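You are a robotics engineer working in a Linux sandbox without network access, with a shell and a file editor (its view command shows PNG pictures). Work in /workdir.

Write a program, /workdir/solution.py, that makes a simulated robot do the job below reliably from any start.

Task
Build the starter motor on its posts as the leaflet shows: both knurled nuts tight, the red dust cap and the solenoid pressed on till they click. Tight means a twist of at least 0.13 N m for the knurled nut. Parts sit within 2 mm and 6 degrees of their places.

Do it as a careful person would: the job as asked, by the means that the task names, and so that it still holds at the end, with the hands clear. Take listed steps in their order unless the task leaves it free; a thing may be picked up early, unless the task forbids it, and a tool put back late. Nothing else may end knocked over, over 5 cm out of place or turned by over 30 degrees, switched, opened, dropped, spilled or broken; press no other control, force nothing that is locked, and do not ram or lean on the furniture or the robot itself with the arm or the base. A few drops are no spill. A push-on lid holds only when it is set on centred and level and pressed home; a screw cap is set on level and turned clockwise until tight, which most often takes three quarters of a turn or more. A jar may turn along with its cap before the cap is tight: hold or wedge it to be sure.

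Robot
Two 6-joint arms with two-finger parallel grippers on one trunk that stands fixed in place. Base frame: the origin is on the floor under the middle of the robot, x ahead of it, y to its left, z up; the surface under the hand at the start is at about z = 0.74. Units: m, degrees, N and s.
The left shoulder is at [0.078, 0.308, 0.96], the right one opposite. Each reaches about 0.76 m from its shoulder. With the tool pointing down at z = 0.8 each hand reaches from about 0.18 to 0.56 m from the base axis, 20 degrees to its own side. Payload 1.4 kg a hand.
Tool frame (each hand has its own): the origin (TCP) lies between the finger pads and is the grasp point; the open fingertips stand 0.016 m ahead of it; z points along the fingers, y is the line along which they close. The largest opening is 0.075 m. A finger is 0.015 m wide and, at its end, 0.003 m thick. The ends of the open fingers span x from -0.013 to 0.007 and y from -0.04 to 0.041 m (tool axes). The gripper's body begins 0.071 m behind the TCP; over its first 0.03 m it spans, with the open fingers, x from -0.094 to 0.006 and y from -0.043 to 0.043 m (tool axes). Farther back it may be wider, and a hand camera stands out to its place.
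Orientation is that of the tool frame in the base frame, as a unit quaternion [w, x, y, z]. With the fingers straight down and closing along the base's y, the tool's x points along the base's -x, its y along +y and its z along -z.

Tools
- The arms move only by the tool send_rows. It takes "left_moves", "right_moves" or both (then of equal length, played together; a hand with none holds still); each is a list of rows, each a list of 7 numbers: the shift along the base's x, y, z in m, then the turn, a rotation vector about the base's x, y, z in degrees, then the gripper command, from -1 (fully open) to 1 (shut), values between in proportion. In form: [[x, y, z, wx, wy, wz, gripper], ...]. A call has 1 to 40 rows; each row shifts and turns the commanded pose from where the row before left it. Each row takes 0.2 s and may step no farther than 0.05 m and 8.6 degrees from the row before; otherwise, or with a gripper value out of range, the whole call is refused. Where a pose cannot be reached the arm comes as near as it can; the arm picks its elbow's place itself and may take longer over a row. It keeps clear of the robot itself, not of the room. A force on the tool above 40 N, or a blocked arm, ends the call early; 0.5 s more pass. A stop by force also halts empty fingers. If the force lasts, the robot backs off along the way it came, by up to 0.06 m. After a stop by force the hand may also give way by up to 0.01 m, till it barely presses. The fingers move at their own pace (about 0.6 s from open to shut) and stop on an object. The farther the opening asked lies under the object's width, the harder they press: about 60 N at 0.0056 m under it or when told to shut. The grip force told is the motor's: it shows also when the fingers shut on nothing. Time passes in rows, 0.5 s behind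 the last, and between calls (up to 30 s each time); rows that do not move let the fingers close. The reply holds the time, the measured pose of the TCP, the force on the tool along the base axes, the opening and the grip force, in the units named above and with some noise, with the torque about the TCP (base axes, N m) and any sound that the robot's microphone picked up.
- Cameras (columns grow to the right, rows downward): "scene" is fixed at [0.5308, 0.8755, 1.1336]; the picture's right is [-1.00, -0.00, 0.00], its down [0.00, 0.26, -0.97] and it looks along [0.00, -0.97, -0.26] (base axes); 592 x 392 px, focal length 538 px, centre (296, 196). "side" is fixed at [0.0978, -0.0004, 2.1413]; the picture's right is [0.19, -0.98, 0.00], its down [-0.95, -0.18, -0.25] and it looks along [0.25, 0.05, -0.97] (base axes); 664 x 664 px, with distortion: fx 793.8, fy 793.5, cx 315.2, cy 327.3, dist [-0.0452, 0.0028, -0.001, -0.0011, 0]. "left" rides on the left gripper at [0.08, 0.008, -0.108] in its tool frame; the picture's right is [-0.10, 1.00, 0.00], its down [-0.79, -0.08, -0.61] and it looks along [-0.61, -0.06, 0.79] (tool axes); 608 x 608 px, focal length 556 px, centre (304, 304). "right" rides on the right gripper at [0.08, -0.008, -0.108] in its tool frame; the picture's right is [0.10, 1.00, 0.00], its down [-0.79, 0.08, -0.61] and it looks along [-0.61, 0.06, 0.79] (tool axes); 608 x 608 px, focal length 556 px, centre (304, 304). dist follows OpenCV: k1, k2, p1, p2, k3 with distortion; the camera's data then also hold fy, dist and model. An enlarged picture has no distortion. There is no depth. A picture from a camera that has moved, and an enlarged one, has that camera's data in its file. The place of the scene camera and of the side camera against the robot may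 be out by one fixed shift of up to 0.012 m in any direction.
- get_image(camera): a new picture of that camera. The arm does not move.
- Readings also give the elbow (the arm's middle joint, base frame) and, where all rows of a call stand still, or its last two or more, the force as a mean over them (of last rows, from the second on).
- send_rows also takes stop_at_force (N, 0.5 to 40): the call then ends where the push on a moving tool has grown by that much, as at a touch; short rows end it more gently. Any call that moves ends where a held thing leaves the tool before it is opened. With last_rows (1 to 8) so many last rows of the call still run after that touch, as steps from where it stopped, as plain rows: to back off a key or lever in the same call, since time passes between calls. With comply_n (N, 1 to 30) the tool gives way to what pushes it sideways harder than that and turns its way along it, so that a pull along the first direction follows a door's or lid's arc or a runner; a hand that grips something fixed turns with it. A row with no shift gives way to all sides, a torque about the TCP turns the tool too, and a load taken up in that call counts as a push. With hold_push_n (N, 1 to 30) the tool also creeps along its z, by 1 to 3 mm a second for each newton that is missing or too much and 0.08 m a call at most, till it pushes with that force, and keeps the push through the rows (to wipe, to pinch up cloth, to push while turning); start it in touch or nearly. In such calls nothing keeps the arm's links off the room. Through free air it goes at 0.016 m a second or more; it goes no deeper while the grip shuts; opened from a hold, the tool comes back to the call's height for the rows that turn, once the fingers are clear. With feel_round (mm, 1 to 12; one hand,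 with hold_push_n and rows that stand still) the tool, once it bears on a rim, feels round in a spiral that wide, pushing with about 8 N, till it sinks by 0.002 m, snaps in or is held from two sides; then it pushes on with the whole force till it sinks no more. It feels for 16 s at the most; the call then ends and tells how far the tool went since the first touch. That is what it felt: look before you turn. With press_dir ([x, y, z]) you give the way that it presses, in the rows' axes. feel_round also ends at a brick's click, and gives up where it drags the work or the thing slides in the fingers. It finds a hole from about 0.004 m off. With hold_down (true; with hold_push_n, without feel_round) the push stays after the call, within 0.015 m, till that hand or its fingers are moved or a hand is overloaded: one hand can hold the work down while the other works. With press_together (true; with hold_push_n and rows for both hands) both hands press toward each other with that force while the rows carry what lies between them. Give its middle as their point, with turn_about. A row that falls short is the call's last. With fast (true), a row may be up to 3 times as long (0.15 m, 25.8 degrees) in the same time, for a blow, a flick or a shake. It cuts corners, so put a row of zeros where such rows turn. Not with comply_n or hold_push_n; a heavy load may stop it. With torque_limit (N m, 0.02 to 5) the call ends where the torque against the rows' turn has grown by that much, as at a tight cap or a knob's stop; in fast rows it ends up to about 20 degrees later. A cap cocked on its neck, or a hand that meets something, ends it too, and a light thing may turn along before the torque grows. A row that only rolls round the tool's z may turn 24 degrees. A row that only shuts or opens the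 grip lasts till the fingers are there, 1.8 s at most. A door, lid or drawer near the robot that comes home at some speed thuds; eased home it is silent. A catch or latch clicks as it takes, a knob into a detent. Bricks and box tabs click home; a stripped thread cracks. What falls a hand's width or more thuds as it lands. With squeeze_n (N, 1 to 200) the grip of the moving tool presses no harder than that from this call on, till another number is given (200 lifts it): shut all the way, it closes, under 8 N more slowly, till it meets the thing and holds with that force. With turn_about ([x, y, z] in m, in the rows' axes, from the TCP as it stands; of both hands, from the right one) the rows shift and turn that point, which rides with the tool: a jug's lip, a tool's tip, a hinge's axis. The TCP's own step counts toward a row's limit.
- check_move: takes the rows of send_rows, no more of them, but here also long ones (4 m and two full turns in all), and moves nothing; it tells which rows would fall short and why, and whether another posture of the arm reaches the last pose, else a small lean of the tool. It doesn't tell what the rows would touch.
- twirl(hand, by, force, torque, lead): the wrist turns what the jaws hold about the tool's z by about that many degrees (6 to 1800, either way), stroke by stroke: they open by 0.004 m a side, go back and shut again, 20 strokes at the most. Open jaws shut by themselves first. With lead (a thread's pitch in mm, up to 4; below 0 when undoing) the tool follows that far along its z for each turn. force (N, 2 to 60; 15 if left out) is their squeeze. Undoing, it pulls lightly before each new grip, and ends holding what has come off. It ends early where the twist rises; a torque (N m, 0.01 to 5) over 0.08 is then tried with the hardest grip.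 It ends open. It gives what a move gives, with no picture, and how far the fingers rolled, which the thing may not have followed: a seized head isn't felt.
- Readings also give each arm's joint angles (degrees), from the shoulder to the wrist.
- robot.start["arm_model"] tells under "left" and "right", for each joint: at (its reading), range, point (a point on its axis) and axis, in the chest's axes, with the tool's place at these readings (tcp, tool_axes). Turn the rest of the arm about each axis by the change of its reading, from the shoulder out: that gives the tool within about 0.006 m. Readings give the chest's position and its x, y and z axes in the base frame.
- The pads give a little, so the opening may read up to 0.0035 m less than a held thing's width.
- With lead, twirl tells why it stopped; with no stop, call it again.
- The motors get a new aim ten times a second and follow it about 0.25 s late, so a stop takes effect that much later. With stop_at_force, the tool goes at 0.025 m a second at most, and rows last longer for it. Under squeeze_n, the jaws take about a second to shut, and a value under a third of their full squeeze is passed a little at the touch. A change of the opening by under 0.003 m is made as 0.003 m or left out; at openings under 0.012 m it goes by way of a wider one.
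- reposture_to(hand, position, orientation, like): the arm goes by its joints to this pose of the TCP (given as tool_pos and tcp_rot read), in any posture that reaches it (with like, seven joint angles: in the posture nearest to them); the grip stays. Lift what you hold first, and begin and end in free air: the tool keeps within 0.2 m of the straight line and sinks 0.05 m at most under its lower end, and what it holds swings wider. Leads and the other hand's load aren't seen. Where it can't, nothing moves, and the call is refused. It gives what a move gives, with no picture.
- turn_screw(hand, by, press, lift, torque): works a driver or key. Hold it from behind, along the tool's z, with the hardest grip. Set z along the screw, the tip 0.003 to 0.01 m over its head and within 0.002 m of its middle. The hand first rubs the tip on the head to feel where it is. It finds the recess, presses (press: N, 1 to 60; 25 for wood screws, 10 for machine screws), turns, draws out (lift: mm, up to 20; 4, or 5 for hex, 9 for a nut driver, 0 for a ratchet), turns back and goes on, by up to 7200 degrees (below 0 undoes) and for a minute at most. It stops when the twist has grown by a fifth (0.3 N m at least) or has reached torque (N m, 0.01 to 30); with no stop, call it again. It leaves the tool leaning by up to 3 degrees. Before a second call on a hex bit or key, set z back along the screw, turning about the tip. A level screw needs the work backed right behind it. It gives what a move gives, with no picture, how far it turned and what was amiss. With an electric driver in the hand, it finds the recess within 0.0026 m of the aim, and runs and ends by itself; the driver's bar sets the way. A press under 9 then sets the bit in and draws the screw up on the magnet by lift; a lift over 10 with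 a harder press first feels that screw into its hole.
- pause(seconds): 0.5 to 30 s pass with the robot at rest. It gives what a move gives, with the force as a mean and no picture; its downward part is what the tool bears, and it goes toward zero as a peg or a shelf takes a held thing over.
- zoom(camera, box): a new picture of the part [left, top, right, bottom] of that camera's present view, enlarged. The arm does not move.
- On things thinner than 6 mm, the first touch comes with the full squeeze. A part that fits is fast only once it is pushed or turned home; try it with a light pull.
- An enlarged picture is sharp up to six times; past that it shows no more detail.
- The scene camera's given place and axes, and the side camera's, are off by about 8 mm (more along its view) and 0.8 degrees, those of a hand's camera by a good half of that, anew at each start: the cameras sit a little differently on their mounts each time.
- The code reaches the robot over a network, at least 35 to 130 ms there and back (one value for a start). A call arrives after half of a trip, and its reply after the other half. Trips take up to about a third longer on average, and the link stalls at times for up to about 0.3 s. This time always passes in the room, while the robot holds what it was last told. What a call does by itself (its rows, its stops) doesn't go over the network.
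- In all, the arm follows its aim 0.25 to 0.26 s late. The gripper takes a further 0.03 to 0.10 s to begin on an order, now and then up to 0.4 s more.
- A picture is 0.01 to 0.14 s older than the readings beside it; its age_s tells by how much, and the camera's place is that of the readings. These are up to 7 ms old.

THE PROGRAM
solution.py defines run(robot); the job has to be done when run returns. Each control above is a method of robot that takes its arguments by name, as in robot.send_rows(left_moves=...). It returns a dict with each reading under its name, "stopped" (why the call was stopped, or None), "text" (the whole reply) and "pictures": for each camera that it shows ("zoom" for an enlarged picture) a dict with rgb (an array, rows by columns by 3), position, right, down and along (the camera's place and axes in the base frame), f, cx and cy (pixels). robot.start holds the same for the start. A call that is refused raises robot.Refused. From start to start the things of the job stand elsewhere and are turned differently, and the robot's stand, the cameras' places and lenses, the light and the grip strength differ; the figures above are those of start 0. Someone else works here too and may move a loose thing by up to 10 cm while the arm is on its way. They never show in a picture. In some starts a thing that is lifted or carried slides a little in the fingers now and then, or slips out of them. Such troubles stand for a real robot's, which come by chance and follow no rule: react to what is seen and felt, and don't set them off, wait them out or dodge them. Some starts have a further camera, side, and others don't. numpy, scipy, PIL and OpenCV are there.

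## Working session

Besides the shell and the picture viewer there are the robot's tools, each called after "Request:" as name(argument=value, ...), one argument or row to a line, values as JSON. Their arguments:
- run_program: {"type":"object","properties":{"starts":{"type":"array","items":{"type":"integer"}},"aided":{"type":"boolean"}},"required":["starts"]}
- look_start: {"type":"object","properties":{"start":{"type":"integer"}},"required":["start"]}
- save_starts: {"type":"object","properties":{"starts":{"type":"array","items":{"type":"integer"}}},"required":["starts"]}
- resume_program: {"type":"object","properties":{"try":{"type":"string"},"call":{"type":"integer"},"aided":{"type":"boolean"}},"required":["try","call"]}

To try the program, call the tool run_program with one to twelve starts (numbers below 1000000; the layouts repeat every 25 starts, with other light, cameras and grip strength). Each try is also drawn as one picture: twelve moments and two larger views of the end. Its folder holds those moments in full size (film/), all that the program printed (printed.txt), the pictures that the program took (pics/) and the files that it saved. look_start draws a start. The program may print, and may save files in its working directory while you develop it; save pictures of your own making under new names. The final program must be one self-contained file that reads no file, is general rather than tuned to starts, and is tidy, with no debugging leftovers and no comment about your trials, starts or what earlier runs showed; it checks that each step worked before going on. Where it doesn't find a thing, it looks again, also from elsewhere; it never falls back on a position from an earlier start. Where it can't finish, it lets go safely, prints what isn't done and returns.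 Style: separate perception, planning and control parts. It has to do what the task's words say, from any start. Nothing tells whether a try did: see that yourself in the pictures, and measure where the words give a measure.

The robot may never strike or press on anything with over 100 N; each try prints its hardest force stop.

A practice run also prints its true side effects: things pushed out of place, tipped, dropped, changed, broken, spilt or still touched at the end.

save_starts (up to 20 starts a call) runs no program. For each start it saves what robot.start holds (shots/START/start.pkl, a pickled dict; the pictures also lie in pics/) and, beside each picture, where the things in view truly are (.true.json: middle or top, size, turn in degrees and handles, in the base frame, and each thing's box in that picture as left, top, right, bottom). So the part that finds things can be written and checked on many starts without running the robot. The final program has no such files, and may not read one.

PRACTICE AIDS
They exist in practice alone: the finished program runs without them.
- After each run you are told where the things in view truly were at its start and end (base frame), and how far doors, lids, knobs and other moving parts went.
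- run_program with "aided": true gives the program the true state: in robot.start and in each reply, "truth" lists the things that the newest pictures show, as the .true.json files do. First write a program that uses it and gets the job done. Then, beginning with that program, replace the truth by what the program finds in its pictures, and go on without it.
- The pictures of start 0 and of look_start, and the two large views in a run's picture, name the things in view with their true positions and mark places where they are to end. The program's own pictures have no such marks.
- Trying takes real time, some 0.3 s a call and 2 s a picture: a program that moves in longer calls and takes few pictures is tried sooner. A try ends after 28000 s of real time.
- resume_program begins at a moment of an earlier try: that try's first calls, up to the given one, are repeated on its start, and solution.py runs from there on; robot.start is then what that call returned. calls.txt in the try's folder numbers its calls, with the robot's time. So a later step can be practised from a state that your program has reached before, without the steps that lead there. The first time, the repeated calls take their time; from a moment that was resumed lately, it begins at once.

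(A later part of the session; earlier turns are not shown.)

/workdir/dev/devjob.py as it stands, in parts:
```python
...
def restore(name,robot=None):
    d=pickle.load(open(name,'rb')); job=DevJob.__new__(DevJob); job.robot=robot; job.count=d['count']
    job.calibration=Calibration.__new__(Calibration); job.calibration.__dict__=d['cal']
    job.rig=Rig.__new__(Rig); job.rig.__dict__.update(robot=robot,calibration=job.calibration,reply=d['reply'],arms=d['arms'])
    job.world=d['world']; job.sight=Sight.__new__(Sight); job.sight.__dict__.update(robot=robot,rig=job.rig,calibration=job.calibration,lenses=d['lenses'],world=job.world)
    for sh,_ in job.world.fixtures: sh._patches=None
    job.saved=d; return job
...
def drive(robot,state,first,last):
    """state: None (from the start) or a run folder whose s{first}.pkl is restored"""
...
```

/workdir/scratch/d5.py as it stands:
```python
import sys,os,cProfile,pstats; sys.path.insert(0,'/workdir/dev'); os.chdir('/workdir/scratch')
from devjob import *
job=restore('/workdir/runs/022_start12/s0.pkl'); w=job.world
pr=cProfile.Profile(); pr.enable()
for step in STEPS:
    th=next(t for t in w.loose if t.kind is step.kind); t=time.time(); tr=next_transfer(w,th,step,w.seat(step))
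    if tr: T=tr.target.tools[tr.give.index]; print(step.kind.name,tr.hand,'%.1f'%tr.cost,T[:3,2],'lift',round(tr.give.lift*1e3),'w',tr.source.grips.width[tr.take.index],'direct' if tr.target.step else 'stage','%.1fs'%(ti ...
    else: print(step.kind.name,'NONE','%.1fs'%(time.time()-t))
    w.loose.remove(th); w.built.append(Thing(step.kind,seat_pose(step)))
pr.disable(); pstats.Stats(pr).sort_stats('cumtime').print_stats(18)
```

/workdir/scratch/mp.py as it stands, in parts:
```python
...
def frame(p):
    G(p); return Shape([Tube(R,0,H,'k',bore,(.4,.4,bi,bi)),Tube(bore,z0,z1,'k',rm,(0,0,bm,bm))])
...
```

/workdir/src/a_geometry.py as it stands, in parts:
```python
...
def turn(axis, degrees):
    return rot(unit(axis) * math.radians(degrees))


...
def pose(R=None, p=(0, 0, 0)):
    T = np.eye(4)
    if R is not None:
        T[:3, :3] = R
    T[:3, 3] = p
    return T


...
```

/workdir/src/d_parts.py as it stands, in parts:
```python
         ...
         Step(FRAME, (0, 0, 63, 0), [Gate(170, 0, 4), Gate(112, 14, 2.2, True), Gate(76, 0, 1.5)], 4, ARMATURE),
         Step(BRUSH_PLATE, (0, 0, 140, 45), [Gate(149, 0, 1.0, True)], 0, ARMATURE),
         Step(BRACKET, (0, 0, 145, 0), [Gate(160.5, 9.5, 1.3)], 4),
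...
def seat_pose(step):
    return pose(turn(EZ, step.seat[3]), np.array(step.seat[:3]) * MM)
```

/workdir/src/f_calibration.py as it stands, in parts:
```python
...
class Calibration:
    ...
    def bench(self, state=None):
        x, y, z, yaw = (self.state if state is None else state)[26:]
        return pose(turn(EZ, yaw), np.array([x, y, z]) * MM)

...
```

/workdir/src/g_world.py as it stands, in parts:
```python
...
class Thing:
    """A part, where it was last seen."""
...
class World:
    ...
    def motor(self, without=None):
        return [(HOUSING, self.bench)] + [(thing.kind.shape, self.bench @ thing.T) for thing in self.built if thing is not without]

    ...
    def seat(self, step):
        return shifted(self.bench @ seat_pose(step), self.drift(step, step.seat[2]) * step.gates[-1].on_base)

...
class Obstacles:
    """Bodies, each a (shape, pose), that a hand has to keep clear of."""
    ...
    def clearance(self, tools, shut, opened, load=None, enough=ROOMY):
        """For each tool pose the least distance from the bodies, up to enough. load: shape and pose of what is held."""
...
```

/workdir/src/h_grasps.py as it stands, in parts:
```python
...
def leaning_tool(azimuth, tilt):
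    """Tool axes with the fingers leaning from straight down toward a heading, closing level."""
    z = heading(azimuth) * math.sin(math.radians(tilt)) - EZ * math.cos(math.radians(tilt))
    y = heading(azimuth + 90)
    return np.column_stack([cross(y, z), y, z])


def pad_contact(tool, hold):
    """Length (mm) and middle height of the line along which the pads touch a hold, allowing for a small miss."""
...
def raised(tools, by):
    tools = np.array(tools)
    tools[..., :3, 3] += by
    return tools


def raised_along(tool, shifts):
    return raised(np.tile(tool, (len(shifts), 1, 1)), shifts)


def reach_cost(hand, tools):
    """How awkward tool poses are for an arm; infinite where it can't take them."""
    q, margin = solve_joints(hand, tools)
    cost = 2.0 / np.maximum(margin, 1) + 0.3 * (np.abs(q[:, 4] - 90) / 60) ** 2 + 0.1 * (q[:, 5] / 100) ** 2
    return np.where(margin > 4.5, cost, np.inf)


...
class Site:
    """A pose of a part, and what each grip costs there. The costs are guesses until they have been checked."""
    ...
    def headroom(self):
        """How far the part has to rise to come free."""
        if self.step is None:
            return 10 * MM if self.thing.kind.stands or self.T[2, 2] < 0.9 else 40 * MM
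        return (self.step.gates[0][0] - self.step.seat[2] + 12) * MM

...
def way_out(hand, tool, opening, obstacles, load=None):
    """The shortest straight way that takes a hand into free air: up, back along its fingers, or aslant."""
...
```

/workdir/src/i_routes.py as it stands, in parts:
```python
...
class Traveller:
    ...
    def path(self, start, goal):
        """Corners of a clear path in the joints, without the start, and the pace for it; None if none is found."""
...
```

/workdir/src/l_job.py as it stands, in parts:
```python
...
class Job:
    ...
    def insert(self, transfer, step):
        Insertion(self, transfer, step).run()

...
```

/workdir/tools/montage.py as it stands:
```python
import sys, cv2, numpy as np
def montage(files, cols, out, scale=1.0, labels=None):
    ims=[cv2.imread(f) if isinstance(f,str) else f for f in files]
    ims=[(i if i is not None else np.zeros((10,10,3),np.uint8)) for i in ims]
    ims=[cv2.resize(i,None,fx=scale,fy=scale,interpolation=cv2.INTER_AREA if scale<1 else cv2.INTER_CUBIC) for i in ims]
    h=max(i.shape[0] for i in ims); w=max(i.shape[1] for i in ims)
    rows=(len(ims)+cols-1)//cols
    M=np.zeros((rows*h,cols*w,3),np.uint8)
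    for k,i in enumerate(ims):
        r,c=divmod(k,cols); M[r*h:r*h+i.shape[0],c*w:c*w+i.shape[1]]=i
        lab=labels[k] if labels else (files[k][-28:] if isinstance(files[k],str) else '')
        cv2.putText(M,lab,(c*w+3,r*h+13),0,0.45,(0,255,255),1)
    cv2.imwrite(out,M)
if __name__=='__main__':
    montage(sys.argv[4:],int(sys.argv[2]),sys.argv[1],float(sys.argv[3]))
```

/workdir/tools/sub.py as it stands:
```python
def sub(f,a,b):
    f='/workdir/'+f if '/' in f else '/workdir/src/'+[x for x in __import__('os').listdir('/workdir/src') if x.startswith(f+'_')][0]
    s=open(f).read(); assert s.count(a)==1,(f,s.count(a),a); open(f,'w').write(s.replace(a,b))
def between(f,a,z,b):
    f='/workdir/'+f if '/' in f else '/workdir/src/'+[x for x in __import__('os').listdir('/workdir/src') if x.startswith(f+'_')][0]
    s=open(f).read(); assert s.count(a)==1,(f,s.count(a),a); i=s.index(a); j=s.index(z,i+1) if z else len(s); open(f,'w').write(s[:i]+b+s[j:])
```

```bash
cd /workdir && cat > scratch/e2.py <<'EOF'
import sys; sys.path.insert(0,'tools')
from sub import *
between('h','class Grips:','@functools.lru_cache(None)\ndef grips_of','''def grips_on(kind, hold):
    """Tool poses at a hold, before any turn about the part's axis, each with its cost and the height of its contact."""
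    span = hold.z1 - hold.z0
    heights = np.arange(hold.z0 - 4, hold.z1 + 6, 1.5) if span < 15 else np.linspace(hold.z0 + 4, hold.z1 - 4, 6)
    aims = [(0, 5)] + [(0, 13)] * (span > 11) + [(-2.5, 5), (2.5, 5)] * (kind is PLANET)
    for tilt, (aside, depth), h in itertools.product(range(-130, 141, 10), aims, heights):
        R = leaning_tool(0, tilt)
        tool = pose(R, (np.r_[hold.at, h] - R @ [aside, 0, 16 - depth]) * MM)
        length, height = pad_contact(tool, hold)
        if length >= min(3.5 if kind.grams > 12 else 2.5, span - 0.8):
            cost = (1 + kind.grams / 80) * (2 / length - 0.08) + 0.15 * (depth < 10) + 0.04 * abs(aside)
            yield tool, cost + 0.4 * bool(hold.at[1] and not hold.turns), height * MM


class Grips:
    """All the ways to hold a kind of part: tool poses in its frame. Those of one group differ only by its symmetry."""

    def __init__(self, kind):
        rows, self.groups, itself = [], 0, Obstacles([(kind.shape, np.eye(4))])
        flip = pose(turn(EX, 180), EZ * kind.height)
        for hold in kind.holds:
            turns, width = np.array(hold.turns or range(0, 360, SPIN_STEP)), hold.width * MM
            turned, classes = spins(turns), turns % kind.period if kind.period else 0 * turns
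            for tool, cost, height in grips_on(kind, hold):
                tools = turned @ tool
                free = itself.clearance(tools if kind.period else tools[:1], width + 2 * MM, width + 4 * MM, enough=MM) > 0.3 * MM
                for same in set(np.where(free, classes, -1).tolist()) - {-1}:
                    members = tools[free & (classes == same)]
                    rows += [(T, self.groups, cost, width, height) for T in members]
                    rows += [(flip @ T, self.groups, cost, width, kind.height - height) for T in members if kind.flips]
                    self.groups += 1
        self.tools, self.group, self.cost, self.width, self.contact = map(np.array, zip(*rows))


def spins(turns):
    return np.array([pose(turn(EZ, a)) for a in turns.tolist()])


''')
EOF
python3 scratch/e2.py && cat > scratch/d6.py <<'EOF'
import sys,os; sys.path.insert(0,'/workdir/dev'); os.chdir('/workdir/scratch')
from devjob import *
job=restore('/workdir/runs/022_start12/s0.pkl'); w=job.world
n=int(sys.argv[1])
for step in STEPS[:n]:
    th=next(t for t in w.loose if t.kind is step.kind); w.loose.remove(th); w.built.append(Thing(step.kind,seat_pose(step)))
step=STEPS[n]; th=next(t for t in w.loose if t.kind is step.kind); print(th.T)
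for site in (Site(w,th,th.T),Site(w,th,job.world.seat(step),step)):
  for h in HANDS:
    rows=np.flatnonzero(np.isfinite(site.costs[h])); wd=site.grips.width[rows]; lift=site.lifts[-1]
    if not len(rows): print(h,'none'); continue
    room=site.others.clearance(raised(site.tools[rows],EZ*lift),wd,wd+4*MM,enough=8*MM); print(h,len(rows),np.sort(room)[::-1][:12]*1e3)
    for k in rows[np.argsort(-room)[:4]]:
        T=site.tools[k]; width=site.grips.width[k]
        rising = raised_along(T, np.outer(np.linspace(lift, site.headroom(), 6)[1:], EZ))
        print(k,T[:3,2],T[:3,1],width,way_out(h,raised(T,EZ*lift),width+4*MM,site.all),site.others.clearance(rising,width,width)*1e3,way_out(h,rising[-1],width,site.others,(th.kind.shape,inv(site.grips.tools[k]))))
EOF
python3 scratch/d6.py 10
```

```text
[[-0.91  0.42  0.    0.4 ]
 [-0.42 -0.91  0.    0.15]
 [ 0.    0.    1.    0.75]
 [ 0.    0.    0.    1.  ]]
left 200 [8. 8. 8. 8. 8. 8. 8. 8. 8. 8. 8. 8.]
22 [-0.45 -0.21 -0.87] [-0.42  0.91  0.  ] 0.047200000000000006 [0.   0.   0.03] [14. 14. 14. 14. 14.] [0.   0.   0.03]
26 [-0.45 -0.21 -0.87] [-0.42  0.91  0.  ] 0.047200000000000006 [0.   0.   0.03] [14. 14. 14. 14. 14.] [0.   0.   0.03]
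34 [-0.31 -0.14 -0.94] [-0.42  0.91  0.  ] 0.047200000000000006 [0.   0.   0.03] [14. 14. 14. 14. 14.] [0.   0.   0.03]
30 [-0.31 -0.14 -0.94] [-0.42  0.91  0.  ] 0.047200000000000006 [0.   0.   0.03] [14. 14. 14. 14. 14.] [0.   0.   0.03]
right 65 [8. 8. 8. 8. 8. 8. 8. 8. 8. 8. 8. 8.]
86 [ 0.45  0.21 -0.87] [-0.42  0.91  0.  ] 0.047200000000000006 [0.   0.   0.03] [14. 14. 14. 14. 14.] [0.   0.   0.03]
82 [ 0.45  0.21 -0.87] [-0.42  0.91  0.  ] 0.047200000000000006 [0.   0.   0.03] [14. 14. 14. 14. 14.] [0.   0.   0.03]
78 [ 0.31  0.14 -0.94] [-0.42  0.91  0.  ] 0.047200000000000006 [0.   0.   0.03] [14. 14. 14. 14. 14.] [0.   0.   0.03]
90 [ 0.58  0.27 -0.77] [-0.42  0.91  0.  ] 0.047200000000000006 [0.   0.   0.03] [14. 14. 14. 14. 14.] [0.   0.   0.03]
left 1112 [5.94 5.94 5.94 5.28 5.28 4.81 4.81 4.44 4.44 4.44 3.75 3.75]
68 [ 0.12  0.12 -0.98] [-0.72  0.7   0.  ] 0.047200000000000006 [0.   0.   0.03] [ 8.22 10.33 12.59 13.96 14.  ] None
71 [ 0.12 -0.12 -0.98] [0.7  0.72 0.  ] 0.047200000000000006 [0.   0.   0.03] [ 8.22 10.33 12.59 13.96 14.  ] None
70 [-0.12 -0.12 -0.98] [ 0.72 -0.7   0.  ] 0.047200000000000006 [0.   0.   0.03] [ 8.22 10.33 12.59 13.96 14.  ] None
76 [ 0.24  0.24 -0.94] [-0.72  0.7   0.  ] 0.047200000000000006 [0.   0.   0.03] [ 9.54 13.33 13.36 14.   14.  ] None
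right 774 [5.28 4.81 3.75 3.27 1.4  1.09 1.09 1.09 1.08 0.88 0.87 0.87]
76 [ 0.24  0.24 -0.94] [-0.72  0.7   0.  ] 0.047200000000000006 [0.   0.   0.03] [ 9.54 13.33 13.36 14.   14.  ] None
84 [ 0.35  0.36 -0.87] [-0.72  0.7   0.  ] 0.047200000000000006 [0.   0.   0.03] [ 8.64 11.17 13.7  14.   14.  ] None
72 [ 0.24  0.24 -0.94] [-0.72  0.7   0.  ] 0.047200000000000006 [0.   0.   0.03] [ 8.05 12.22 13.22 14.   14.  ] None
80 [ 0.35  0.36 -0.87] [-0.72  0.7   0.  ] 0.047200000000000006 [0.   0.   0.03] [ 7.58 10.27 12.8  14.   14.  ] None
```

```bash
cd /workdir && python3 - <<'EOF'
import sys; sys.path.insert(0,'tools')
from sub import *
sub('d','[Gate(149, 0, 1.0, True)], 0, ARMATURE)','[Gate(170, 0, 4), Gate(149, 0, 1.0, True)], 0, ARMATURE)')
EOF
python3 scratch/d5.py 2>&1 | cut -c1-150 | head -20; cat > solution.py <<'EOF'
import sys
sys.path.insert(0,'/workdir/dev')
from devjob import *
def run(robot):
    drive(robot,None,0,12)
EOF
cat tools/last.sh
```

```text
pinion drive right 3.2 [ 0.21  0.84 -0.5 ] lift 9 w 0.022 direct 1.7s
shift fork left 2.1 [ 0.43  0.25 -0.87] lift 0 w 0.012199999999999999 stage 5.5s
ring gear left 2.4 [ 0.55  0.33 -0.77] lift 3 w 0.052000000000000005 direct 1.4s
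planet carrier left 3.2 [ 0.84 -0.21 -0.5 ] lift 31 w 0.0374 direct 7.4s
planet gear right 3.4 [ 0.19  0.74 -0.64] lift 10 w 0.016 direct 1.3s
planet gear left 3.3 [ 0.21 -0.74 -0.64] lift 10 w 0.016 direct 1.7s
planet gear left 3.3 [ 0.  0. -1.] lift 10 w 0.016 direct 3.7s
gear cover plate left 2.1 [ 0.01 -0.77 -0.64] lift 0 w 0.02 direct 0.3s
armature left 0.7 [ 0.17 -0.04 -0.98] lift 0 w 0.0424 direct 1.5s
field frame left 0.7 [ 0.48 -0.12 -0.87] lift 0 w 0.06 direct 1.5s
brush plate left 1.7 [ 0.12 -0.12 -0.98] lift 0 w 0.047200000000000006 direct 1.4s
end bracket left 1.4 [ 0.09 -0.15 -0.98] lift 0 w 0.02 direct 2.7s
dust cap right 3.1 [-0.04 -0.17 -0.98] lift 0 w 0.026000000000000002 stage 4.8s
knurled nut right 1.5 [ 0.54  0.55 -0.64] lift 0 w 0.018000000000000002 direct 2.0s
knurled nut left 2.0 [ 0.  0. -1.] lift 0 w 0.018000000000000002 direct 2.9s
solenoid plunger right 1.1 [ 0.  0. -1.] lift 0 w 0.022 direct 1.1s
return spring right 1.3 [ 0.25  0.44 -0.87] lift 0 w 0.0126 direct 2.6s
solenoid right 1.4 [-0.33  0.55 -0.77] lift 0 w 0.042 direct 0.4s
         18010696 function calls (18009281 primitive calls) in 43.891 seconds

#!/bin/bash
d=$(ls -d /workdir/runs/* | sort | tail -${2:-1} | head -1); echo $d; sed -n '/^STEP/,$p' $d/notes.txt | sed 's/  */ /g; s/\[ /[/g; s/np.float64//g' | cut -c1-${1:-190}
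```

Request:
run_program(
  starts=[12],
  aided=true,
)

```text
start 12: the program ran to its end; ended at 516 s after 390 calls; force stops 0; side effects: st plate is still touched; picture: runs/023_start12/film.png
truly, at the start (base frame, m): pinion drive middle [0.624, 0.023, 0.761], turned -26.0 degrees; shift fork middle [0.6, 0.102, 0.76], turned 170.0 degrees; ring gear middle [0.332, 0.312, 0.762], turned 48.0 degrees; planet carrier middle [0.458, -0.085, 0.785], turned -14.0 degrees; planet gear middle [0.65, -0.07, 0.744], turned -172.0 degrees; planet gear middle [0.577, 0.041, 0.756], turned 63.0 degrees; planet gear middle [0.276, -0.086, 0.744], turned 23.0 degrees; gear cover plate middle [0.637, 0.171, 0.746], turned -16.0 degrees; starter armature middle [0.29, 0.138, 0.791], turned 11.0 degrees; field frame middle [0.552, 0.268, 0.792], turned -90.0 degrees; brush plate middle [0.395, 0.151, 0.759], turned -155.0 degrees; end bracket middle [0.438, 0.314, 0.764], turned -174.0 degrees; solenoid plunger middle [0.304, -0.274, 0.762], turned -178.0 degrees; return spring middle [0.563, -0.14, 0.763], turned -96.0 degrees; knurled nut middle [0.508, -0.102, 0.758], turned -40.0 degrees; knurled nut middle [0.276, -0.179, 0.746], turned 28.0 degrees
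truly, at the end (base frame, m): pinion drive middle [0.426, 0.055, 0.785], turned 29.0 degrees; shift fork middle [0.426, 0.027, 0.807], turned -90.0 degrees; ring gear middle [0.427, 0.055, 0.817], turned -165.0 degrees; planet carrier middle [0.427, 0.055, 0.79], turned 30.0 degrees; planet gear middle [0.433, 0.063, 0.819], turned -76.0 degrees; planet gear middle [0.413, 0.058, 0.822], turned -37.0 degrees; planet gear middle [0.42, 0.043, 0.819], turned 95.0 degrees; gear cover plate middle [0.425, 0.056, 0.84], turned -104.0 degrees; starter armature middle [0.29, 0.138, 0.791], turned 11.0 degrees; field frame middle [0.552, 0.268, 0.792], turned -90.0 degrees; brush plate middle [0.395, 0.151, 0.759], turned -155.0 degrees; end bracket middle [0.438, 0.314, 0.764], turned -174.0 degrees; solenoid plunger middle [0.304, -0.274, 0.762], turned -178.0 degrees; return spring middle [0.563, -0.14, 0.763], turned -96.0 degrees; knurled nut middle [0.508, -0.102, 0.758], turned -40.0 degrees; knurled nut middle [0.276, -0.179, 0.746], turned 28.0 degrees
```

```bash
cd /workdir && tools/last.sh 200 | sed -n '/^STEP 4/,$p'; ls runs/023_start12/n | tr '\n' ' '
```

```text
STEP 4 call 143 real 276 in calls 245
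== planet gear right cost 3.4 tilt 50 lift 0.01 direct t 228.8
 71 233.7 locate score [0.83] n [104] moved [-3.2 0.73 0.3 0.25 -0.17 -0.07]
 72 236.1 at grip miss [0.8 -0.18 0.9 -0.07 -0.31 -0.14]
 73 238.3 shut width 0.0138 miss [1.63 -0.27 3.17 -0.01 -0.53 -0.17]
 74 239.3 lifted miss [0.94 0.29 9.02 0.12 -0.38 0. ] grams 7
 75 240.4 out grams 44
 76 245.8 above grams 8
 77 250.9 base score [0.57 0.67] n [105 217] at [-0.84 0.65 3.24 0.54 0.79 0.63]
 78 250.9 load score [0.82 0.55] n [80 36] anchors [0.76 0.75] moved [-0. -0.69 0.04 0.45 -0.16 -0.02] sd [0.47 0.51 0.19 1.75 1.78 1.92]
 79 250.9 miss miss [1.72 3.4 -7.04 -0.23 0.17 -0.31] foot [-1.09 -2.91 84.04]
 80 255.5 settled done True foot [0.62 0.71 76.57]
 81 255.5 base score [0.56 0.69] n [87 217] at [-0.88 0.69 3.32 0.53 0.77 0.34]
 82 255.5 load score [0.76 0.55] n [80 36] anchors [0.75 0.74] moved [-0.03 -0.01 0.02 0.43 -0.07 -0.02] sd [0.32 0.43 0.19 1.4 1.05 0.98]
 83 255.5 miss miss [-0.06 -0.14 0.68 -1.4 -0.01 -0.39] foot [0.73 0.6 76.32]
 84 256.9 swing foot [-0.01 0.58 74.6 ] strain [0.05 0.31 -0.44 0. 0.09 -0.15]
 85 257.9 swing foot [-0.01 0.58 74.6 ] strain [0.05 0.49 -0.44 0. 0.09 -0.15]
 86 258.9 swing foot [0.39 0.77 74.48] strain [0.09 0.61 -0.44 0.18 0.18 -0.09]
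 87 259.8 swing foot [0.21 0.79 74.51] strain [0.08 0.75 -0.3 -0.08 0.18 -0.07]
 88 264.6 wiggle foot [0.5 1.26 74.82] strain [0.03 -0.11 0.01 0.48 0.27 0. ]
 89 265.6 base score [0.55 0.64] n [92 216] at [-0.92 0.76 3.31 0.53 0.76 0.62]
 90 265.6 load score [0.73 0.48] n [81 36] anchors [0.76 0.75] moved [0.19 -0.01 -0.05 -0.36 -0.34 0.17] sd [0.49 0.5 0.2 1.86 1.81 1.93]
 91 265.6 miss miss [-0.87 1.53 1.65 0.28 0.06 0.13] foot [1.52 -1.07 75.35]
 92 268.2 settled done True foot [0.41 -0.13 76.69]
 93 268.2 base score [0.55 0.66] n [92 217] at [-0.92 0.77 3.36 0.56 0.77 0.55]
 94 268.2 load score [0.78 0.54] n [80 36] anchors [0.77 0.74] moved [0.01 -0.1 0.01 -0.17 0.01 0.01] sd [0.33 0.43 0.19 1.41 1.05 0.99]
 95 268.2 miss miss [0.43 0.83 0.51 0.31 -0.28 -0.33] foot [0.22 -0.35 76.49]
 96 269.7 swing foot [0.14 -0.45 75.64] strain [0.09 0.39 0.25 -0.2 -0.12 -0.01]
 97 270.7 swing foot [0.78 0.66 75.04] strain [0.06 0.45 0.25 0.27 -0.04 -0.03]
 98 271.6 swing foot [0.96 1.48 74.14] strain [0.03 0.38 0.51 0.21 0.06 0.01]
 99 272.6 swing foot [1.05 1.68 73.9 ] strain [0.02 0.48 0.5 0.32 0.08 -0. ]
100 273.6 swing foot [1.32 2. 73.79] strain [0.08 0.54 0.49 0.51 0.24 -0. ]
101 278.4 wiggle foot [1.28 0.19 73.37] strain [0.2 -0.13 -0.28 0.99 0.25 -0.28]
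102 278.4 base score [0.6 0.63] n [85 210] at [-0.94 0.79 3.36 0.56 0.8 0.74]
103 278.4 load score [0.78 0.5 ] n [80 36] anchors [0.77 0.76] moved [0.02 0.01 0.02 0.17 -0.02 -0.01] sd [0.32 0.43 0.19 1.38 1.05 0.98]
104 278.4 miss miss [-1.5 -0.84 -2.89 -0.91 0.26 0.2 ] foot [1.51 0.82 74.89]
105 286.2 settled done False foot [1.06 1.01 74.74]
106 286.2 base score [0.57 0.66] n [86 215] at [-0.95 0.82 3.34 0.56 0.82 0.68]
107 286.2 load score [0.73 0.51] n [80 36] anchors [0.75 0.75] moved [0.02 0.06 0. 0.14 -0.03 -0.01] sd [0.32 0.43 0.19 1.4 1.06 0.98]
108 286.2 miss miss [-1.53 -0.8 -2.97 -1.12 -0.32 0.77] foot [1.54 0.78 74.97]
109 294.2 settled done False foot [1.37 1.75 74.51]
110 294.2 base score [0.56 0.65] n [78 215] at [-0.96 0.84 3.37 0.52 0.78 0.6 ]
111 294.2 load score [0.76 0.44] n [80 34] anchors [0.75 0.75] moved [-0.06 -0.09 0.07 0.47 -0.09 -0. ] sd [0.32 0.56 0.18 1.43 1.05 0.97]
112 294.2 miss miss [-2.18 -0.79 -2.81 -1.88 1.41 -2.16] foot [2.19 0.76 74.81]
113 301.6 settled done False foot [1.75 1.31 74.32]
114 301.6 base score [0.58 0.64] n [77 214] at [-0.95 0.84 3.38 0.49 0.77 0.67]
115 301.6 load score [0.79 0.47] n [81 36] anchors [0.74 0.74] moved [-0.03 0. 0.04 0.18 -0.1 0.02] sd [0.32 0.49 0.18 1.39 1.05 0.97]
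116 301.6 miss miss [-2.07 -1.3 -2.89 -2.6 0.32 -1.44] foot [2.08 1.27 74.89]
117 309.8 settled done False foot [2.05 1.32 73.95]
118 313.6 after score [0. 0.44] n [0 104] moved [-0.01 0.14 0.29 0.28 -0.5 -0.02]
STEP 5 call 220 real 568 in calls 532
== planet gear left cost 3.3 tilt 50 lift 0.01 direct t 313.6
119 322.5 locate score [0.79] n [103] moved [-6.1 0.03 0.02 -0.55 -0.41 0.05]
120 326.1 at grip miss [0.3 -0.61 -0.14 0.14 -0.08 -0.08]
121 328.1 shut width 0.0138 miss [1.03 -0.59 0.81 0.29 -0.07 -0.04]
122 329.0 lifted miss [0.51 0.01 2.41 0.02 -0.11 0.03] grams 3
123 330.3 out grams 29
124 334.1 above grams 2
125 338.9 base score [0.61 0.58] n [93 149] at [-0.86 0.63 3.49 0.66 0.79 0.54]
126 338.9 load score [0.88 0.16] n [83 17] anchors [0.82 0.76] moved [-0.12 0.5 -0.78 0.2 0.16 0.05] sd [0.58 1.64 0.28 1.86 1.72 1.89]
127 338.9 miss miss [-1.18 -4.38 -7.34 -0.52 0.57 -0.34] foot [2.18 3.99 84.34]
128 344.9 settled done False foot [1.74 -0.8 77.2 ]
129 344.9 base score [0.57 0.6 ] n [80 147] at [-0.81 0.58 3.48 0.7 0.76 0.67]
130 344.9 load score [0.76 0.46] n [83 29] anchors [0.8 0.77] moved [-0.15 0.55 0.12 0.01 0.01 0.01] sd [0.32 0.49 0.19 1.42 1.04 0.97]
131 344.9 miss miss [-0.77 -0.31 -0.21 0.74 0.3 0.51] foot [1.72 -0.08 77.21]
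132 346.4 swing foot [2.31 -0.95 76.69] strain [-0.03 0.52 0.07 0.57 0.21 0. ]
133 347.4 swing foot [2.68 -1.39 76.74] strain [-0.05 0.9 0. 0.85 0.24 -0.01]
134 352.2 wiggle foot [1.32 -0.5 77.61] strain [-0.02 -0.01 -0.01 0.47 -0.07 -0.16]
135 353.2 base score [0.55 0.62] n [91 146] at [-0.76 0.52 3.49 0.73 0.76 0.08]
136 353.2 load score [0.78 0.53] n [84 21] anchors [0.79 0.77] moved [-0.26 1. 0.14 -0.17 0.04 0.04] sd [0.38 0.38 0.19 1.81 1.69 1.89]
137 353.2 miss miss [2.29 -0.57 -1.37 0.27 -0.09 0.15] foot [-1.34 0.22 78.37]
138 356.7 settled done True foot [0.74 -0.44 77.01]
139 356.7 base score [0.56 0.6 ] n [90 146] at [-0.71 0.49 3.45 0.72 0.76 -0.17]
140 356.7 load score [0.77 0.48] n [85 21] anchors [0.81 0.77] moved [-0.13 0.46 0.07 0.11 0.06 0.01] sd [0.3 0.43 0.19 1.4 1.02 0.97]
141 356.7 miss miss [0.29 -0.35 -0.71 -0.03 0.09 0.6 ] foot [0.66 -0.03 77.71]
142 358.2 swing foot [2.42 -1.75 76.98] strain [0.01 0.42 0.17 0.44 0.47 -0.17]
143 359.1 swing foot [3.04 -2.12 76.94] strain [0.02 0.73 0.26 0.55 0.55 -0.12]
144 363.9 wiggle foot [-3.55 3.13 71.67] strain [0.01 -0.42 -0.12 -0.72 -0.48 -0.14]
145 363.9 base score [0.7 0.65] n [33 103] at [-0.71 0.57 3.56 0.66 0.73 0.24]
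146 363.9 load score [0.83 0.29] n [62 5] anchors [0.79 0.78] moved [0.07 0.02 0.08 -0.21 -0.09 -0.01] sd [0.39 0.95 0.22 1.49 1.06 0.98]
147 363.9 miss miss [3.64 -2.27 0.42 -0.49 -1.02 -0.25] foot [-3.61 2.31 71.58]
148 369.8 settled done True foot [-0.23 -0.24 71.89]
149 369.8 base score [0.75 0.63] n [31 107] at [-0.7 0.61 3.63 0.67 0.74 -0.7 ]
150 369.8 load score [0.85 0.78] n [63 18] anchors [0.79 0.77] moved [0.08 -0.02 0. -0.01 -0.08 -0.03] sd [0.31 0.38 0.18 1.42 1.04 0.97]
151 369.8 miss miss [0.01 -0.29 0.46 -0.1 0.27 0.26] foot [-0. 0.29 71.54]
152 372.9 after score [0.42 0.52] n [31 34] moved [-0.3 0.03 -0.27 0.5 0.17 -0.05]
STEP 6 call 268 real 714 in calls 673
== planet gear left cost 3.3 tilt -0 lift 0.01 direct t 372.9
153 384.4 locate score [0.58] n [105] moved [-5.66 1.61 0.16 0.99 -1.75 0.11]
154 390.5 at grip miss [-0.43 -0.63 -2.54 -0.08 -0.28 0.01]
155 392.3 shut width 0.0147 miss [-0.08 -1.06 -1.33 0.01 -0.3 0.02]
156 393.3 lifted miss [0.46 -2.13 -5.16 -0.47 -0.06 0.02] grams -194
157 394.2 out grams -155
158 397.1 above grams -488
159 405.7 base score [0.72 0.62] n [291 117] at [-0.75 0.62 3.55 0.7 0.69 0.54]
160 405.7 load score [0.55 0.74] n [85 42] anchors [0.78 0.77] moved [0.1 -1.41 0.03 -0.38 -0.08 -0.07] sd [0.32 0.34 0.42 2.56 1.41 2.48]
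161 405.7 miss miss [-5.68 0.46 -13.18 -0.08 0.03 0.42] foot [6.41 -1.16 90.18]
162 411.8 settled done True foot [1.31 -0.86 76.7 ]
163 411.8 base score [0.67 0.53] n [216 112] at [-0.77 0.66 3.52 0.69 0.65 0.12]
164 411.8 load score [0.47 0.62] n [84 42] anchors [0.78 0.76] moved [0.01 0.14 0.02 0.36 0. -0.02] sd [0.25 0.35 0.42 1.81 0.73 1.25]
165 411.8 miss miss [-1.03 0.77 0.31 0.5 -1.17 -0.31] foot [1.75 -1.41 76.69]
166 415.4 settled done True foot [1.35 -0.69 77.93]
167 415.4 base score [0.7 0.61] n [218 116] at [-0.76 0.67 3.53 0.69 0.63 0.26]
168 415.4 load score [0.5 0.6] n [84 41] anchors [0.77 0.77] moved [-0.02 -0.05 -0.05 0.15 -0.01 -0.01] sd [0.25 0.33 0.43 1.79 0.74 1.25]
169 415.4 miss miss [-0.51 0.01 -1.24 0.27 -0.72 -2.03] foot [1.25 -0.64 78.24]
170 416.9 swing foot [-1.35 1.73 70.62] strain [0.17 -0.01 1.93 -1.51 -0.02 -0.26]
171 416.9 base score [0.67 0.48] n [184 52] at [-0.77 0.66 3.54 0.7 0.61 0.14]
172 416.9 load score [0.58 0.66] n [83 31] anchors [0.77 0.77] moved [0.02 0.07 0.22 0.06 0.03 -0.01] sd [0.24 0.32 0.44 1.76 0.74 1.25]
173 416.9 miss miss [1.52 -1.54 0.87 -0.51 -1.6 -2.37] foot [-1.5 1.56 71.13]
174 422.1 settled done True foot [-0.14 0.29 71.59]
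175 422.1 base score [0.66 0.49] n [185 52] at [-0.77 0.64 3.55 0.69 0.59 0.09]
176 422.1 load score [0.67 0.69] n [84 31] anchors [0.78 0.77] moved [0.02 -0.05 0.06 -0.33 0.02 -0.01] sd [0.22 0.33 0.44 1.76 0.74 1.25]
177 422.1 miss miss [0.47 -0.39 1.08 0.18 -1.18 -3.01] foot [-0.47 0.39 70.92]
178 430.1 settled done False foot [-0.57 0.53 70.99]
179 430.1 base score [0.67 0.47] n [188 52] at [-0.76 0.61 3.55 0.69 0.57 0.07]
180 430.1 load score [0.68 0.63] n [85 32] anchors [0.77 0.78] moved [0.02 -0.06 -0.05 -0.26 -0. -0. ] sd [0.22 0.34 0.45 1.63 0.75 1.25]
181 430.1 miss miss [0.04 -0.46 1.08 0.17 -1.08 -4.2 ] foot [-0.03 0.46 70.92]
182 433.3 after score [0.65 0.59] n [93 64] moved [0.11 0.51 0.16 0.36 -0.32 0.02]
STEP 7 call 320 real 794 in calls 744
== gear cover plate left cost 2.1 tilt 50 lift 0.0 direct t 433.3
183 438.7 locate score [0.73] n [325] moved [-2.55 -1.02 -0.34 -0.47 0.11 -0.01]
184 443.9 at grip miss [-0.19 -0.13 -0.63 0.08 -1.93 0.66]
185 445.5 shut width 0.0186 miss [-0.93 -0.48 -0.5 0.04 -1.45 0.64]
186 446.4 lifted miss [8.6 -2.59 7.16 -0.8 -2.62 -0.11] grams 210
187 447.6 out grams 414
188 451.6 above grams 297
189 457.3 load score [0.79 0.78] n [358 225] anchors [0.8 0.76] moved [0.06 0.87 0.18 -0.31 -0.09 -0.01] sd [0.16 0.15 0.11 0.23 0.22 1.77]
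190 457.3 miss miss [-2.28 -6.57 -10.01 -0.84 0.22 -0.3 ] foot [3.28 6.18 87.01]
191 460.1 settled done True foot [1.53 0.34 76.62]
192 460.1 load score [0.81 0.81] n [357 226] anchors [0.82 0.75] moved [-0.01 0.02 -0. 0.01 0.04 0.04] sd [0.15 0.15 0.11 0.23 0.22 0.89]
193 460.1 miss miss [-0.51 -0.94 0.67 -0.1 -0.26 0.99] foot [1.44 0.56 76.33]
194 461.5 swing foot [1.51 0.6 75.78] strain [0.19 0.63 0.9 -2.13 -0.09 0.36]
195 462.4 swing foot [1.21 -0.79 75.68] strain [0.21 0.79 1.06 -2.13 0.48 0.47]
196 467.2 wiggle foot [-4.91 3.83 76.58] strain [0.01 0.39 0.28 -2.18 -0.58 0.09]
197 468.4 load score [0.8 0.75] n [357 227] anchors [0.82 0.76] moved [0. -0.1 -0. -0.01 0.05 0.04] sd [0.16 0.15 0.11 0.24 0.22 1.77]
198 468.4 miss miss [8.33 -2.83 0.41 -0.78 -1.72 0.26] foot [-7.39 2.56 76.59]
199 474.1 settled done False foot [-6.18 1.27 75.99]
200 474.1 load score [0.8 0.76] n [356 220] anchors [0.82 0.75] moved [0.01 0.04 -0.01 0.04 0.03 0.02] sd [0.15 0.15 0.11 0.23 0.22 0.89]
201 474.1 miss miss [6.56 -1.84 0.77 -0.41 -1.15 1.14] foot [-5.62 1.54 76.23]
202 479.0 settled done True foot [1.25 0.35 76.95]
203 479.0 load score [0.8 0.81] n [356 225] anchors [0.81 0.76] moved [-0.01 0.08 0.01 -0. -0.01 0.01] sd [0.15 0.15 0.11 0.23 0.22 0.89]
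204 479.0 miss miss [-0.1 -0.98 0.52 -0.28 0.39 0.71] foot [1.02 0.6 76.48]
205 480.4 swing foot [0.89 0.33 75.96] strain [0.05 0.62 0.44 -1.85 -0.08 -0.14]
206 481.3 swing foot [1.44 -0.26 75.93] strain [0.09 0.99 0.4 -1.56 0.04 -0.14]
207 486.1 wiggle foot [-3.66 3.81 76.01] strain [0.11 0.1 0.51 -2.1 -0.64 0.01]
208 487.3 load score [0.81 0.77] n [357 224] anchors [0.82 0.75] moved [0.02 -0.07 -0.02 -0.01 0.02 0.06] sd [0.16 0.15 0.11 0.24 0.22 1.77]
209 487.3 miss miss [5.94 -3.45 0.14 -0.87 -1.49 -0.14] foot [-4.99 3.15 76.86]
210 492.8 settled done False foot [1.87 0.57 77.06]
211 492.8 load score [0.8 0.78] n [357 226] anchors [0.81 0.74] moved [-0.02 0.08 0.02 0.02 -0.03 0.01] sd [0.15 0.15 0.11 0.23 0.22 0.89]
212 492.8 miss miss [-0.95 -1.14 -0.7 -0.36 0.26 -0.16] foot [1.88 0.75 77.7 ]
213 495.1 settled done True foot [0.9 -0.37 76.38]
214 495.1 load score [0.79 0.78] n [357 222] anchors [0.81 0.75] moved [-0.01 0. 0.01 0.01 0.02 0.02] sd [0.15 0.15 0.11 0.23 0.22 0.89]
215 495.1 miss miss [0.11 0.19 0.55 0.04 0.21 0.46] foot [0.8 -0.57 76.45]
216 496.5 swing foot [0.65 -1.51 75.98] strain [0.03 0.27 0.97 -2.65 0.29 0.17]
217 497.5 swing foot [1.63 -2.27 75.99] strain [-0.06 0.62 0.96 -2.26 0.39 0.08]
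218 498.4 swing foot [1.6 -2.58 75.92] strain [-0.08 1.02 0.95 -2.15 0.42 -0.1 ]
219 503.2 wiggle foot [-5.82 3.89 76.6 ] strain [0.02 0.01 0.89 -3.21 -0.6 -0.06]
220 504.4 load score [0.82 0.77] n [358 222] anchors [0.81 0.75] moved [0.01 -0.04 -0.01 0. 0.01 0.06] sd [0.16 0.16 0.11 0.24 0.22 1.77]
221 504.4 miss miss [4.53 -3.32 -2.79 -0.53 -1.39 -0.29] foot [-3.57 3. 79.79]
222 507.3 settled done True foot [0.76 0.26 76.03]
223 507.3 load score [0.8 0.81] n [356 227] anchors [0.82 0.76] moved [-0.03 -0.01 -0.01 0.04 -0.02 0.01] sd [0.15 0.15 0.11 0.23 0.22 0.89]
224 507.3 miss miss [0.05 -0.38 0.16 0.16 -0.19 0.31] foot [0.87 0.01 76.84]
225 508.6 swing foot [0.75 -0.75 76.03] strain [0.11 0.57 0.74 -2.12 0.2 0.2 ]
226 509.6 swing foot [0.67 -1.89 75.75] strain [0.18 0.82 0.69 -1.75 0.72 0.02]
227 514.4 wiggle foot [-6.9 3.95 76.15] strain [0.13 0.32 0.24 -2.61 -0.61 -0.09]
Traceback (most recent call last):
 File "/workdir/dev/devjob.py", line 73, in drive
 if i<last: job.build(STEPS[i])
 ~~~~~~~~~^^^^^^^^^^
 File "/workdir/src/l_job.py", line 343, in build
 return self.insert(transfer, step)
 ~~~~~~~~~~~^^^^^^^^^^^^^^^^
 File "/workdir/src/l_job.py", line 318, in insert
 Insertion(self, transfer, step).run()
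 ~~~~~~~~~~~~~~~~~~~~~~~~~~~~~~~~~~~^^
 File "/workdir/src/l_job.py", line 162, in run
 self.enter(gate)
 ~~~~~~~~~~^^^^^^
 File "/workdir/src/l_job.py", line 140, in enter
 raise Stuck("the part does not go in")
l_job.Stuck: the part does not go in

001_locate.jpg 007_load.jpg 010_load.jpg 015_after.jpg 016_locate.jpg 021_locate.jpg 027_load.jpg 030_load.jpg 034_after.jpg 035_locate.jpg 041_load.jpg 044_load.jpg 051_after.jpg 052_locate.jpg 058_load.jpg 061_load.jpg 064_load.jpg 070_after.jpg 071_locate.jpg 078_load.jpg 082_load.jpg 090_load.jpg 094_load.jpg 103_load.jpg 107_load.jpg 111_load.jpg 115_load.jpg 118_after.jpg 119_locate.jpg 126_load.jpg 130_load.jpg 136_load.jpg 140_load.jpg 146_load.jpg 150_load.jpg 152_after.jpg 153_locate.jpg 160_load.jpg 164_load.jpg 168_load.jpg 172_load.jpg 176_load.jpg 180_load.jpg 182_after.jpg 183_locate.jpg 189_load.jpg 192_load.jpg 197_load.jpg 200_load.jpg 203_load.jpg 208_load.jpg 211_load.jpg 214_load.jpg 220_load.jpg 223_load.jpg 
```

```bash
cd /workdir/runs/023_start12/n && python3 /workdir/tools/montage.py /workdir/scratch/m.png 1 0.9 082_load.jpg 115_load.jpg 182_after.jpg && cat /workdir/tools/montage.py
```

```text
import sys, cv2, numpy as np
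def montage(files, cols, out, scale=1.0, labels=None):
    ims=[cv2.imread(f) if isinstance(f,str) else f for f in files]
    ims=[(i if i is not None else np.zeros((10,10,3),np.uint8)) for i in ims]
    ims=[cv2.resize(i,None,fx=scale,fy=scale,interpolation=cv2.INTER_AREA if scale<1 else cv2.INTER_CUBIC) for i in ims]
    h=max(i.shape[0] for i in ims); w=max(i.shape[1] for i in ims)
    rows=(len(ims)+cols-1)//cols
    M=np.zeros((rows*h,cols*w,3),np.uint8)
    for k,i in enumerate(ims):
        r,c=divmod(k,cols); M[r*h:r*h+i.shape[0],c*w:c*w+i.shape[1]]=i
        lab=labels[k] if labels else (files[k][-28:] if isinstance(files[k],str) else '')
        cv2.putText(M,lab,(c*w+3,r*h+13),0,0.45,(0,255,255),1)
    cv2.imwrite(out,M)
if __name__=='__main__':
    montage(sys.argv[4:],int(sys.argv[2]),sys.argv[1],float(sys.argv[3]))
```

View /workdir/scratch/m.png

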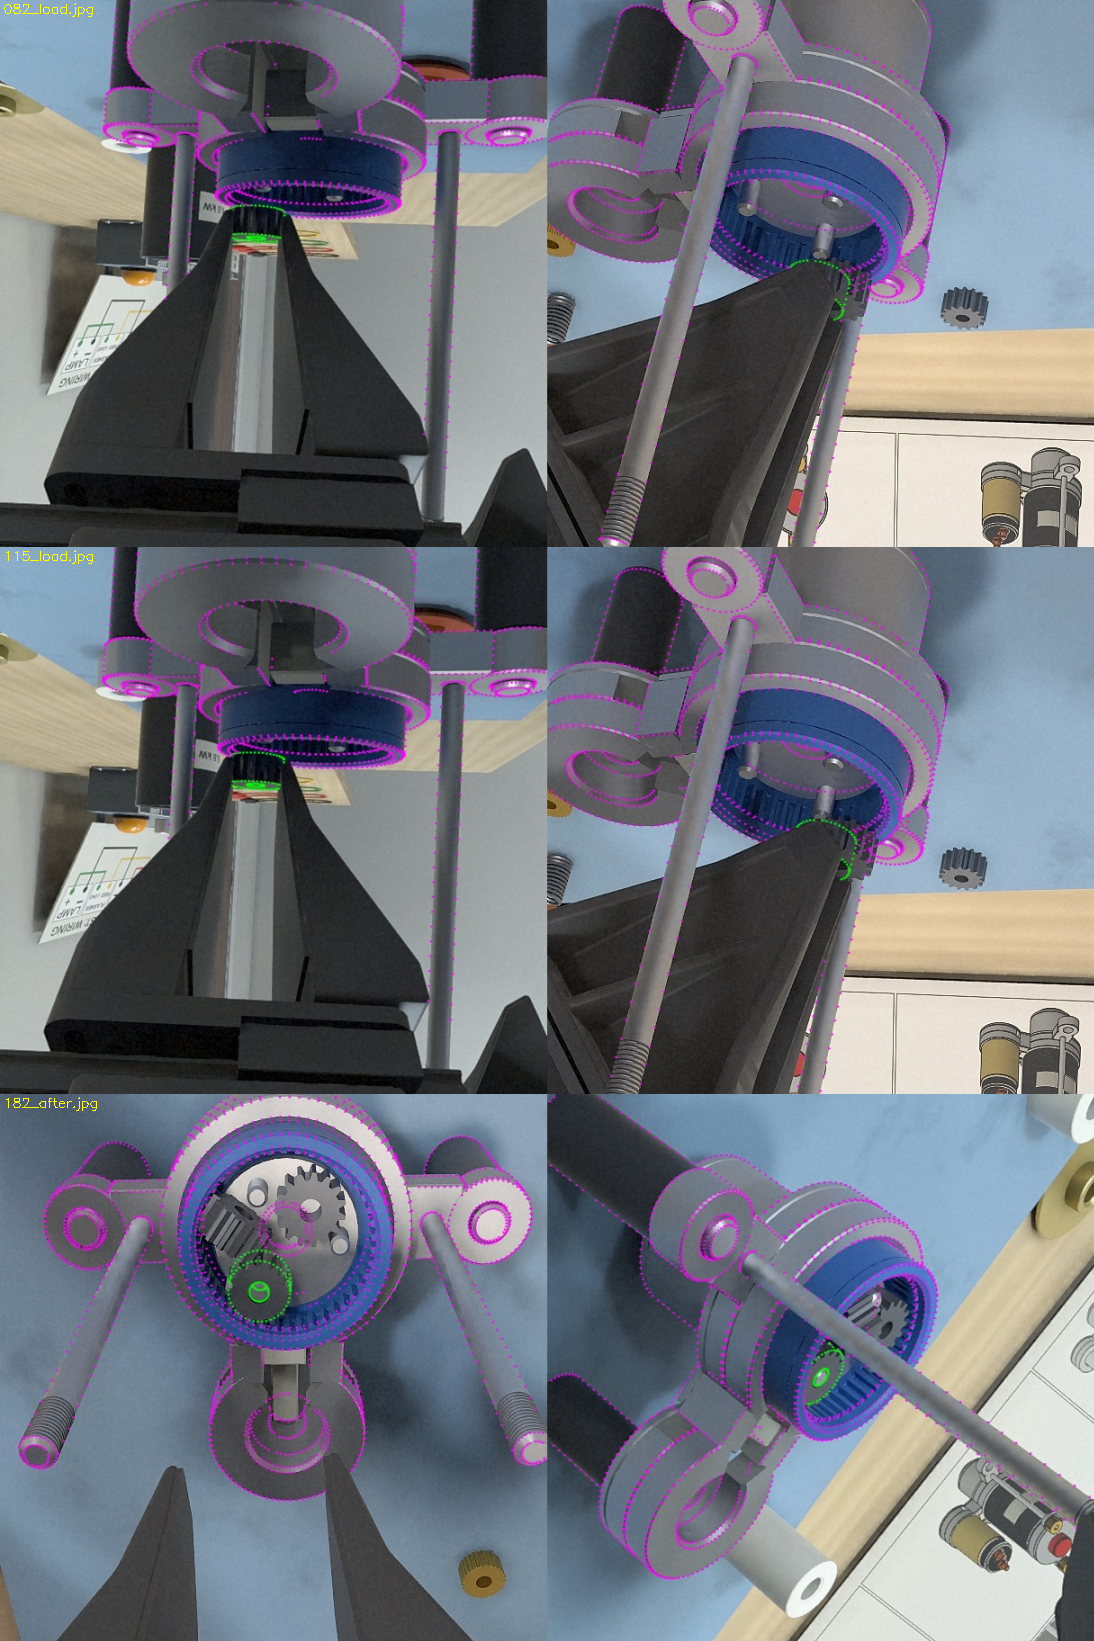

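```bash
cd /workdir && cat > scratch/d7.py <<'EOF'
import sys,os; sys.path.insert(0,'/workdir/dev'); os.chdir('/workdir/scratch')
from devjob import *
job=restore('/workdir/runs/023_start12/s4.pkl'); w=job.world
print(w.bench[:3,3])
ob=Obstacles(w.motor())
for pin in range(3):
    seat=w.bench@seat_pose(STEPS[4+pin]); print('pin',pin)
    for tilt in (-50,-40,-30,-20,-10,0,10,20,30,40):
        out=[]
        for az in range(0,360,15):
            R=leaning_tool(az,tilt); best=None
            for aside in (-3,-1.5,0,1.5,3):
                # lowest corner is 3 mm under the planet's top
                corner=np.array([np.clip(-tilt/10,-1,1)*-3.5*0+aside,0,16])
                low=min((R@np.array([x,0,16]))[2] for x in(5.4,-5.45))
                k=np.sign(tilt)*min(abs(tilt)/30,1)*5.0
                p=-R@np.array([k+aside*(1-min(abs(tilt)/30,1)*.6),0,16]); p[2]=8-3-low
                T=seat@pose(R,p*MM); lifts=np.arange(0,11)
                room=ob.clearance(raised_along(T,np.outer(lifts*MM,EZ)),16*MM,18.5*MM,enough=5*MM)
                ok=np.minimum.accumulate(room[::-1])[::-1]>0.3*MM
                hs=''.join(h[0] for h in HANDS if np.isfinite(reach_cost(h,T[None])[0]))
                if ok.any() and hs and (best is None or lifts[ok.argmax()]<best[0]): best=(lifts[ok.argmax()],hs)
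            if best: out.append('%d:%d%s'%(az,62+best[0],best[1]))
        print(' tilt',tilt,' '.join(out))
EOF
python3 scratch/d7.py
```

```text
[0.42 0.06 0.75]
pin 0
 tilt -50 60:70l 75:70l 90:70l 225:70l 285:70r 300:70r
 tilt -40 60:70l 75:70l 90:70l 225:70l 240:70l 285:70r 300:70r
 tilt -30 75:70l 90:70l 240:70l 285:70r
 tilt -20 90:70l 255:70l
 tilt -10 
 tilt 0 
 tilt 10 
 tilt 20 0:72lr
 tilt 30 
 tilt 40 
pin 1
 tilt -50 60:70l 75:70l 90:70l 150:70r 285:69r 300:69r
 tilt -40 45:70l 60:70l 75:70l 90:69l 285:65r
 tilt -30 45:70l 60:70l 75:70l 90:69l 285:66r
 tilt -20 60:70l 75:70l 90:69l
 tilt -10 75:70l
 tilt 0 
 tilt 10 
 tilt 20 
 tilt 30 
 tilt 40 255:70l
pin 2
 tilt -50 60:69l 75:69l 90:69l 165:70r 210:70l 225:70l 285:70r 300:70r
 tilt -40 75:65l 90:66l 165:72r 225:69l 240:69l 285:70r 300:70r
 tilt -30 75:66l 225:68l 240:68l 285:70r 300:70r
 tilt -20 240:67l 255:68l 285:70r 300:70r
 tilt -10 255:69l 270:70l 285:70lr
 tilt 0 270:70l
 tilt 10 
 tilt 20 
 tilt 30 
 tilt 40 105:70r
```

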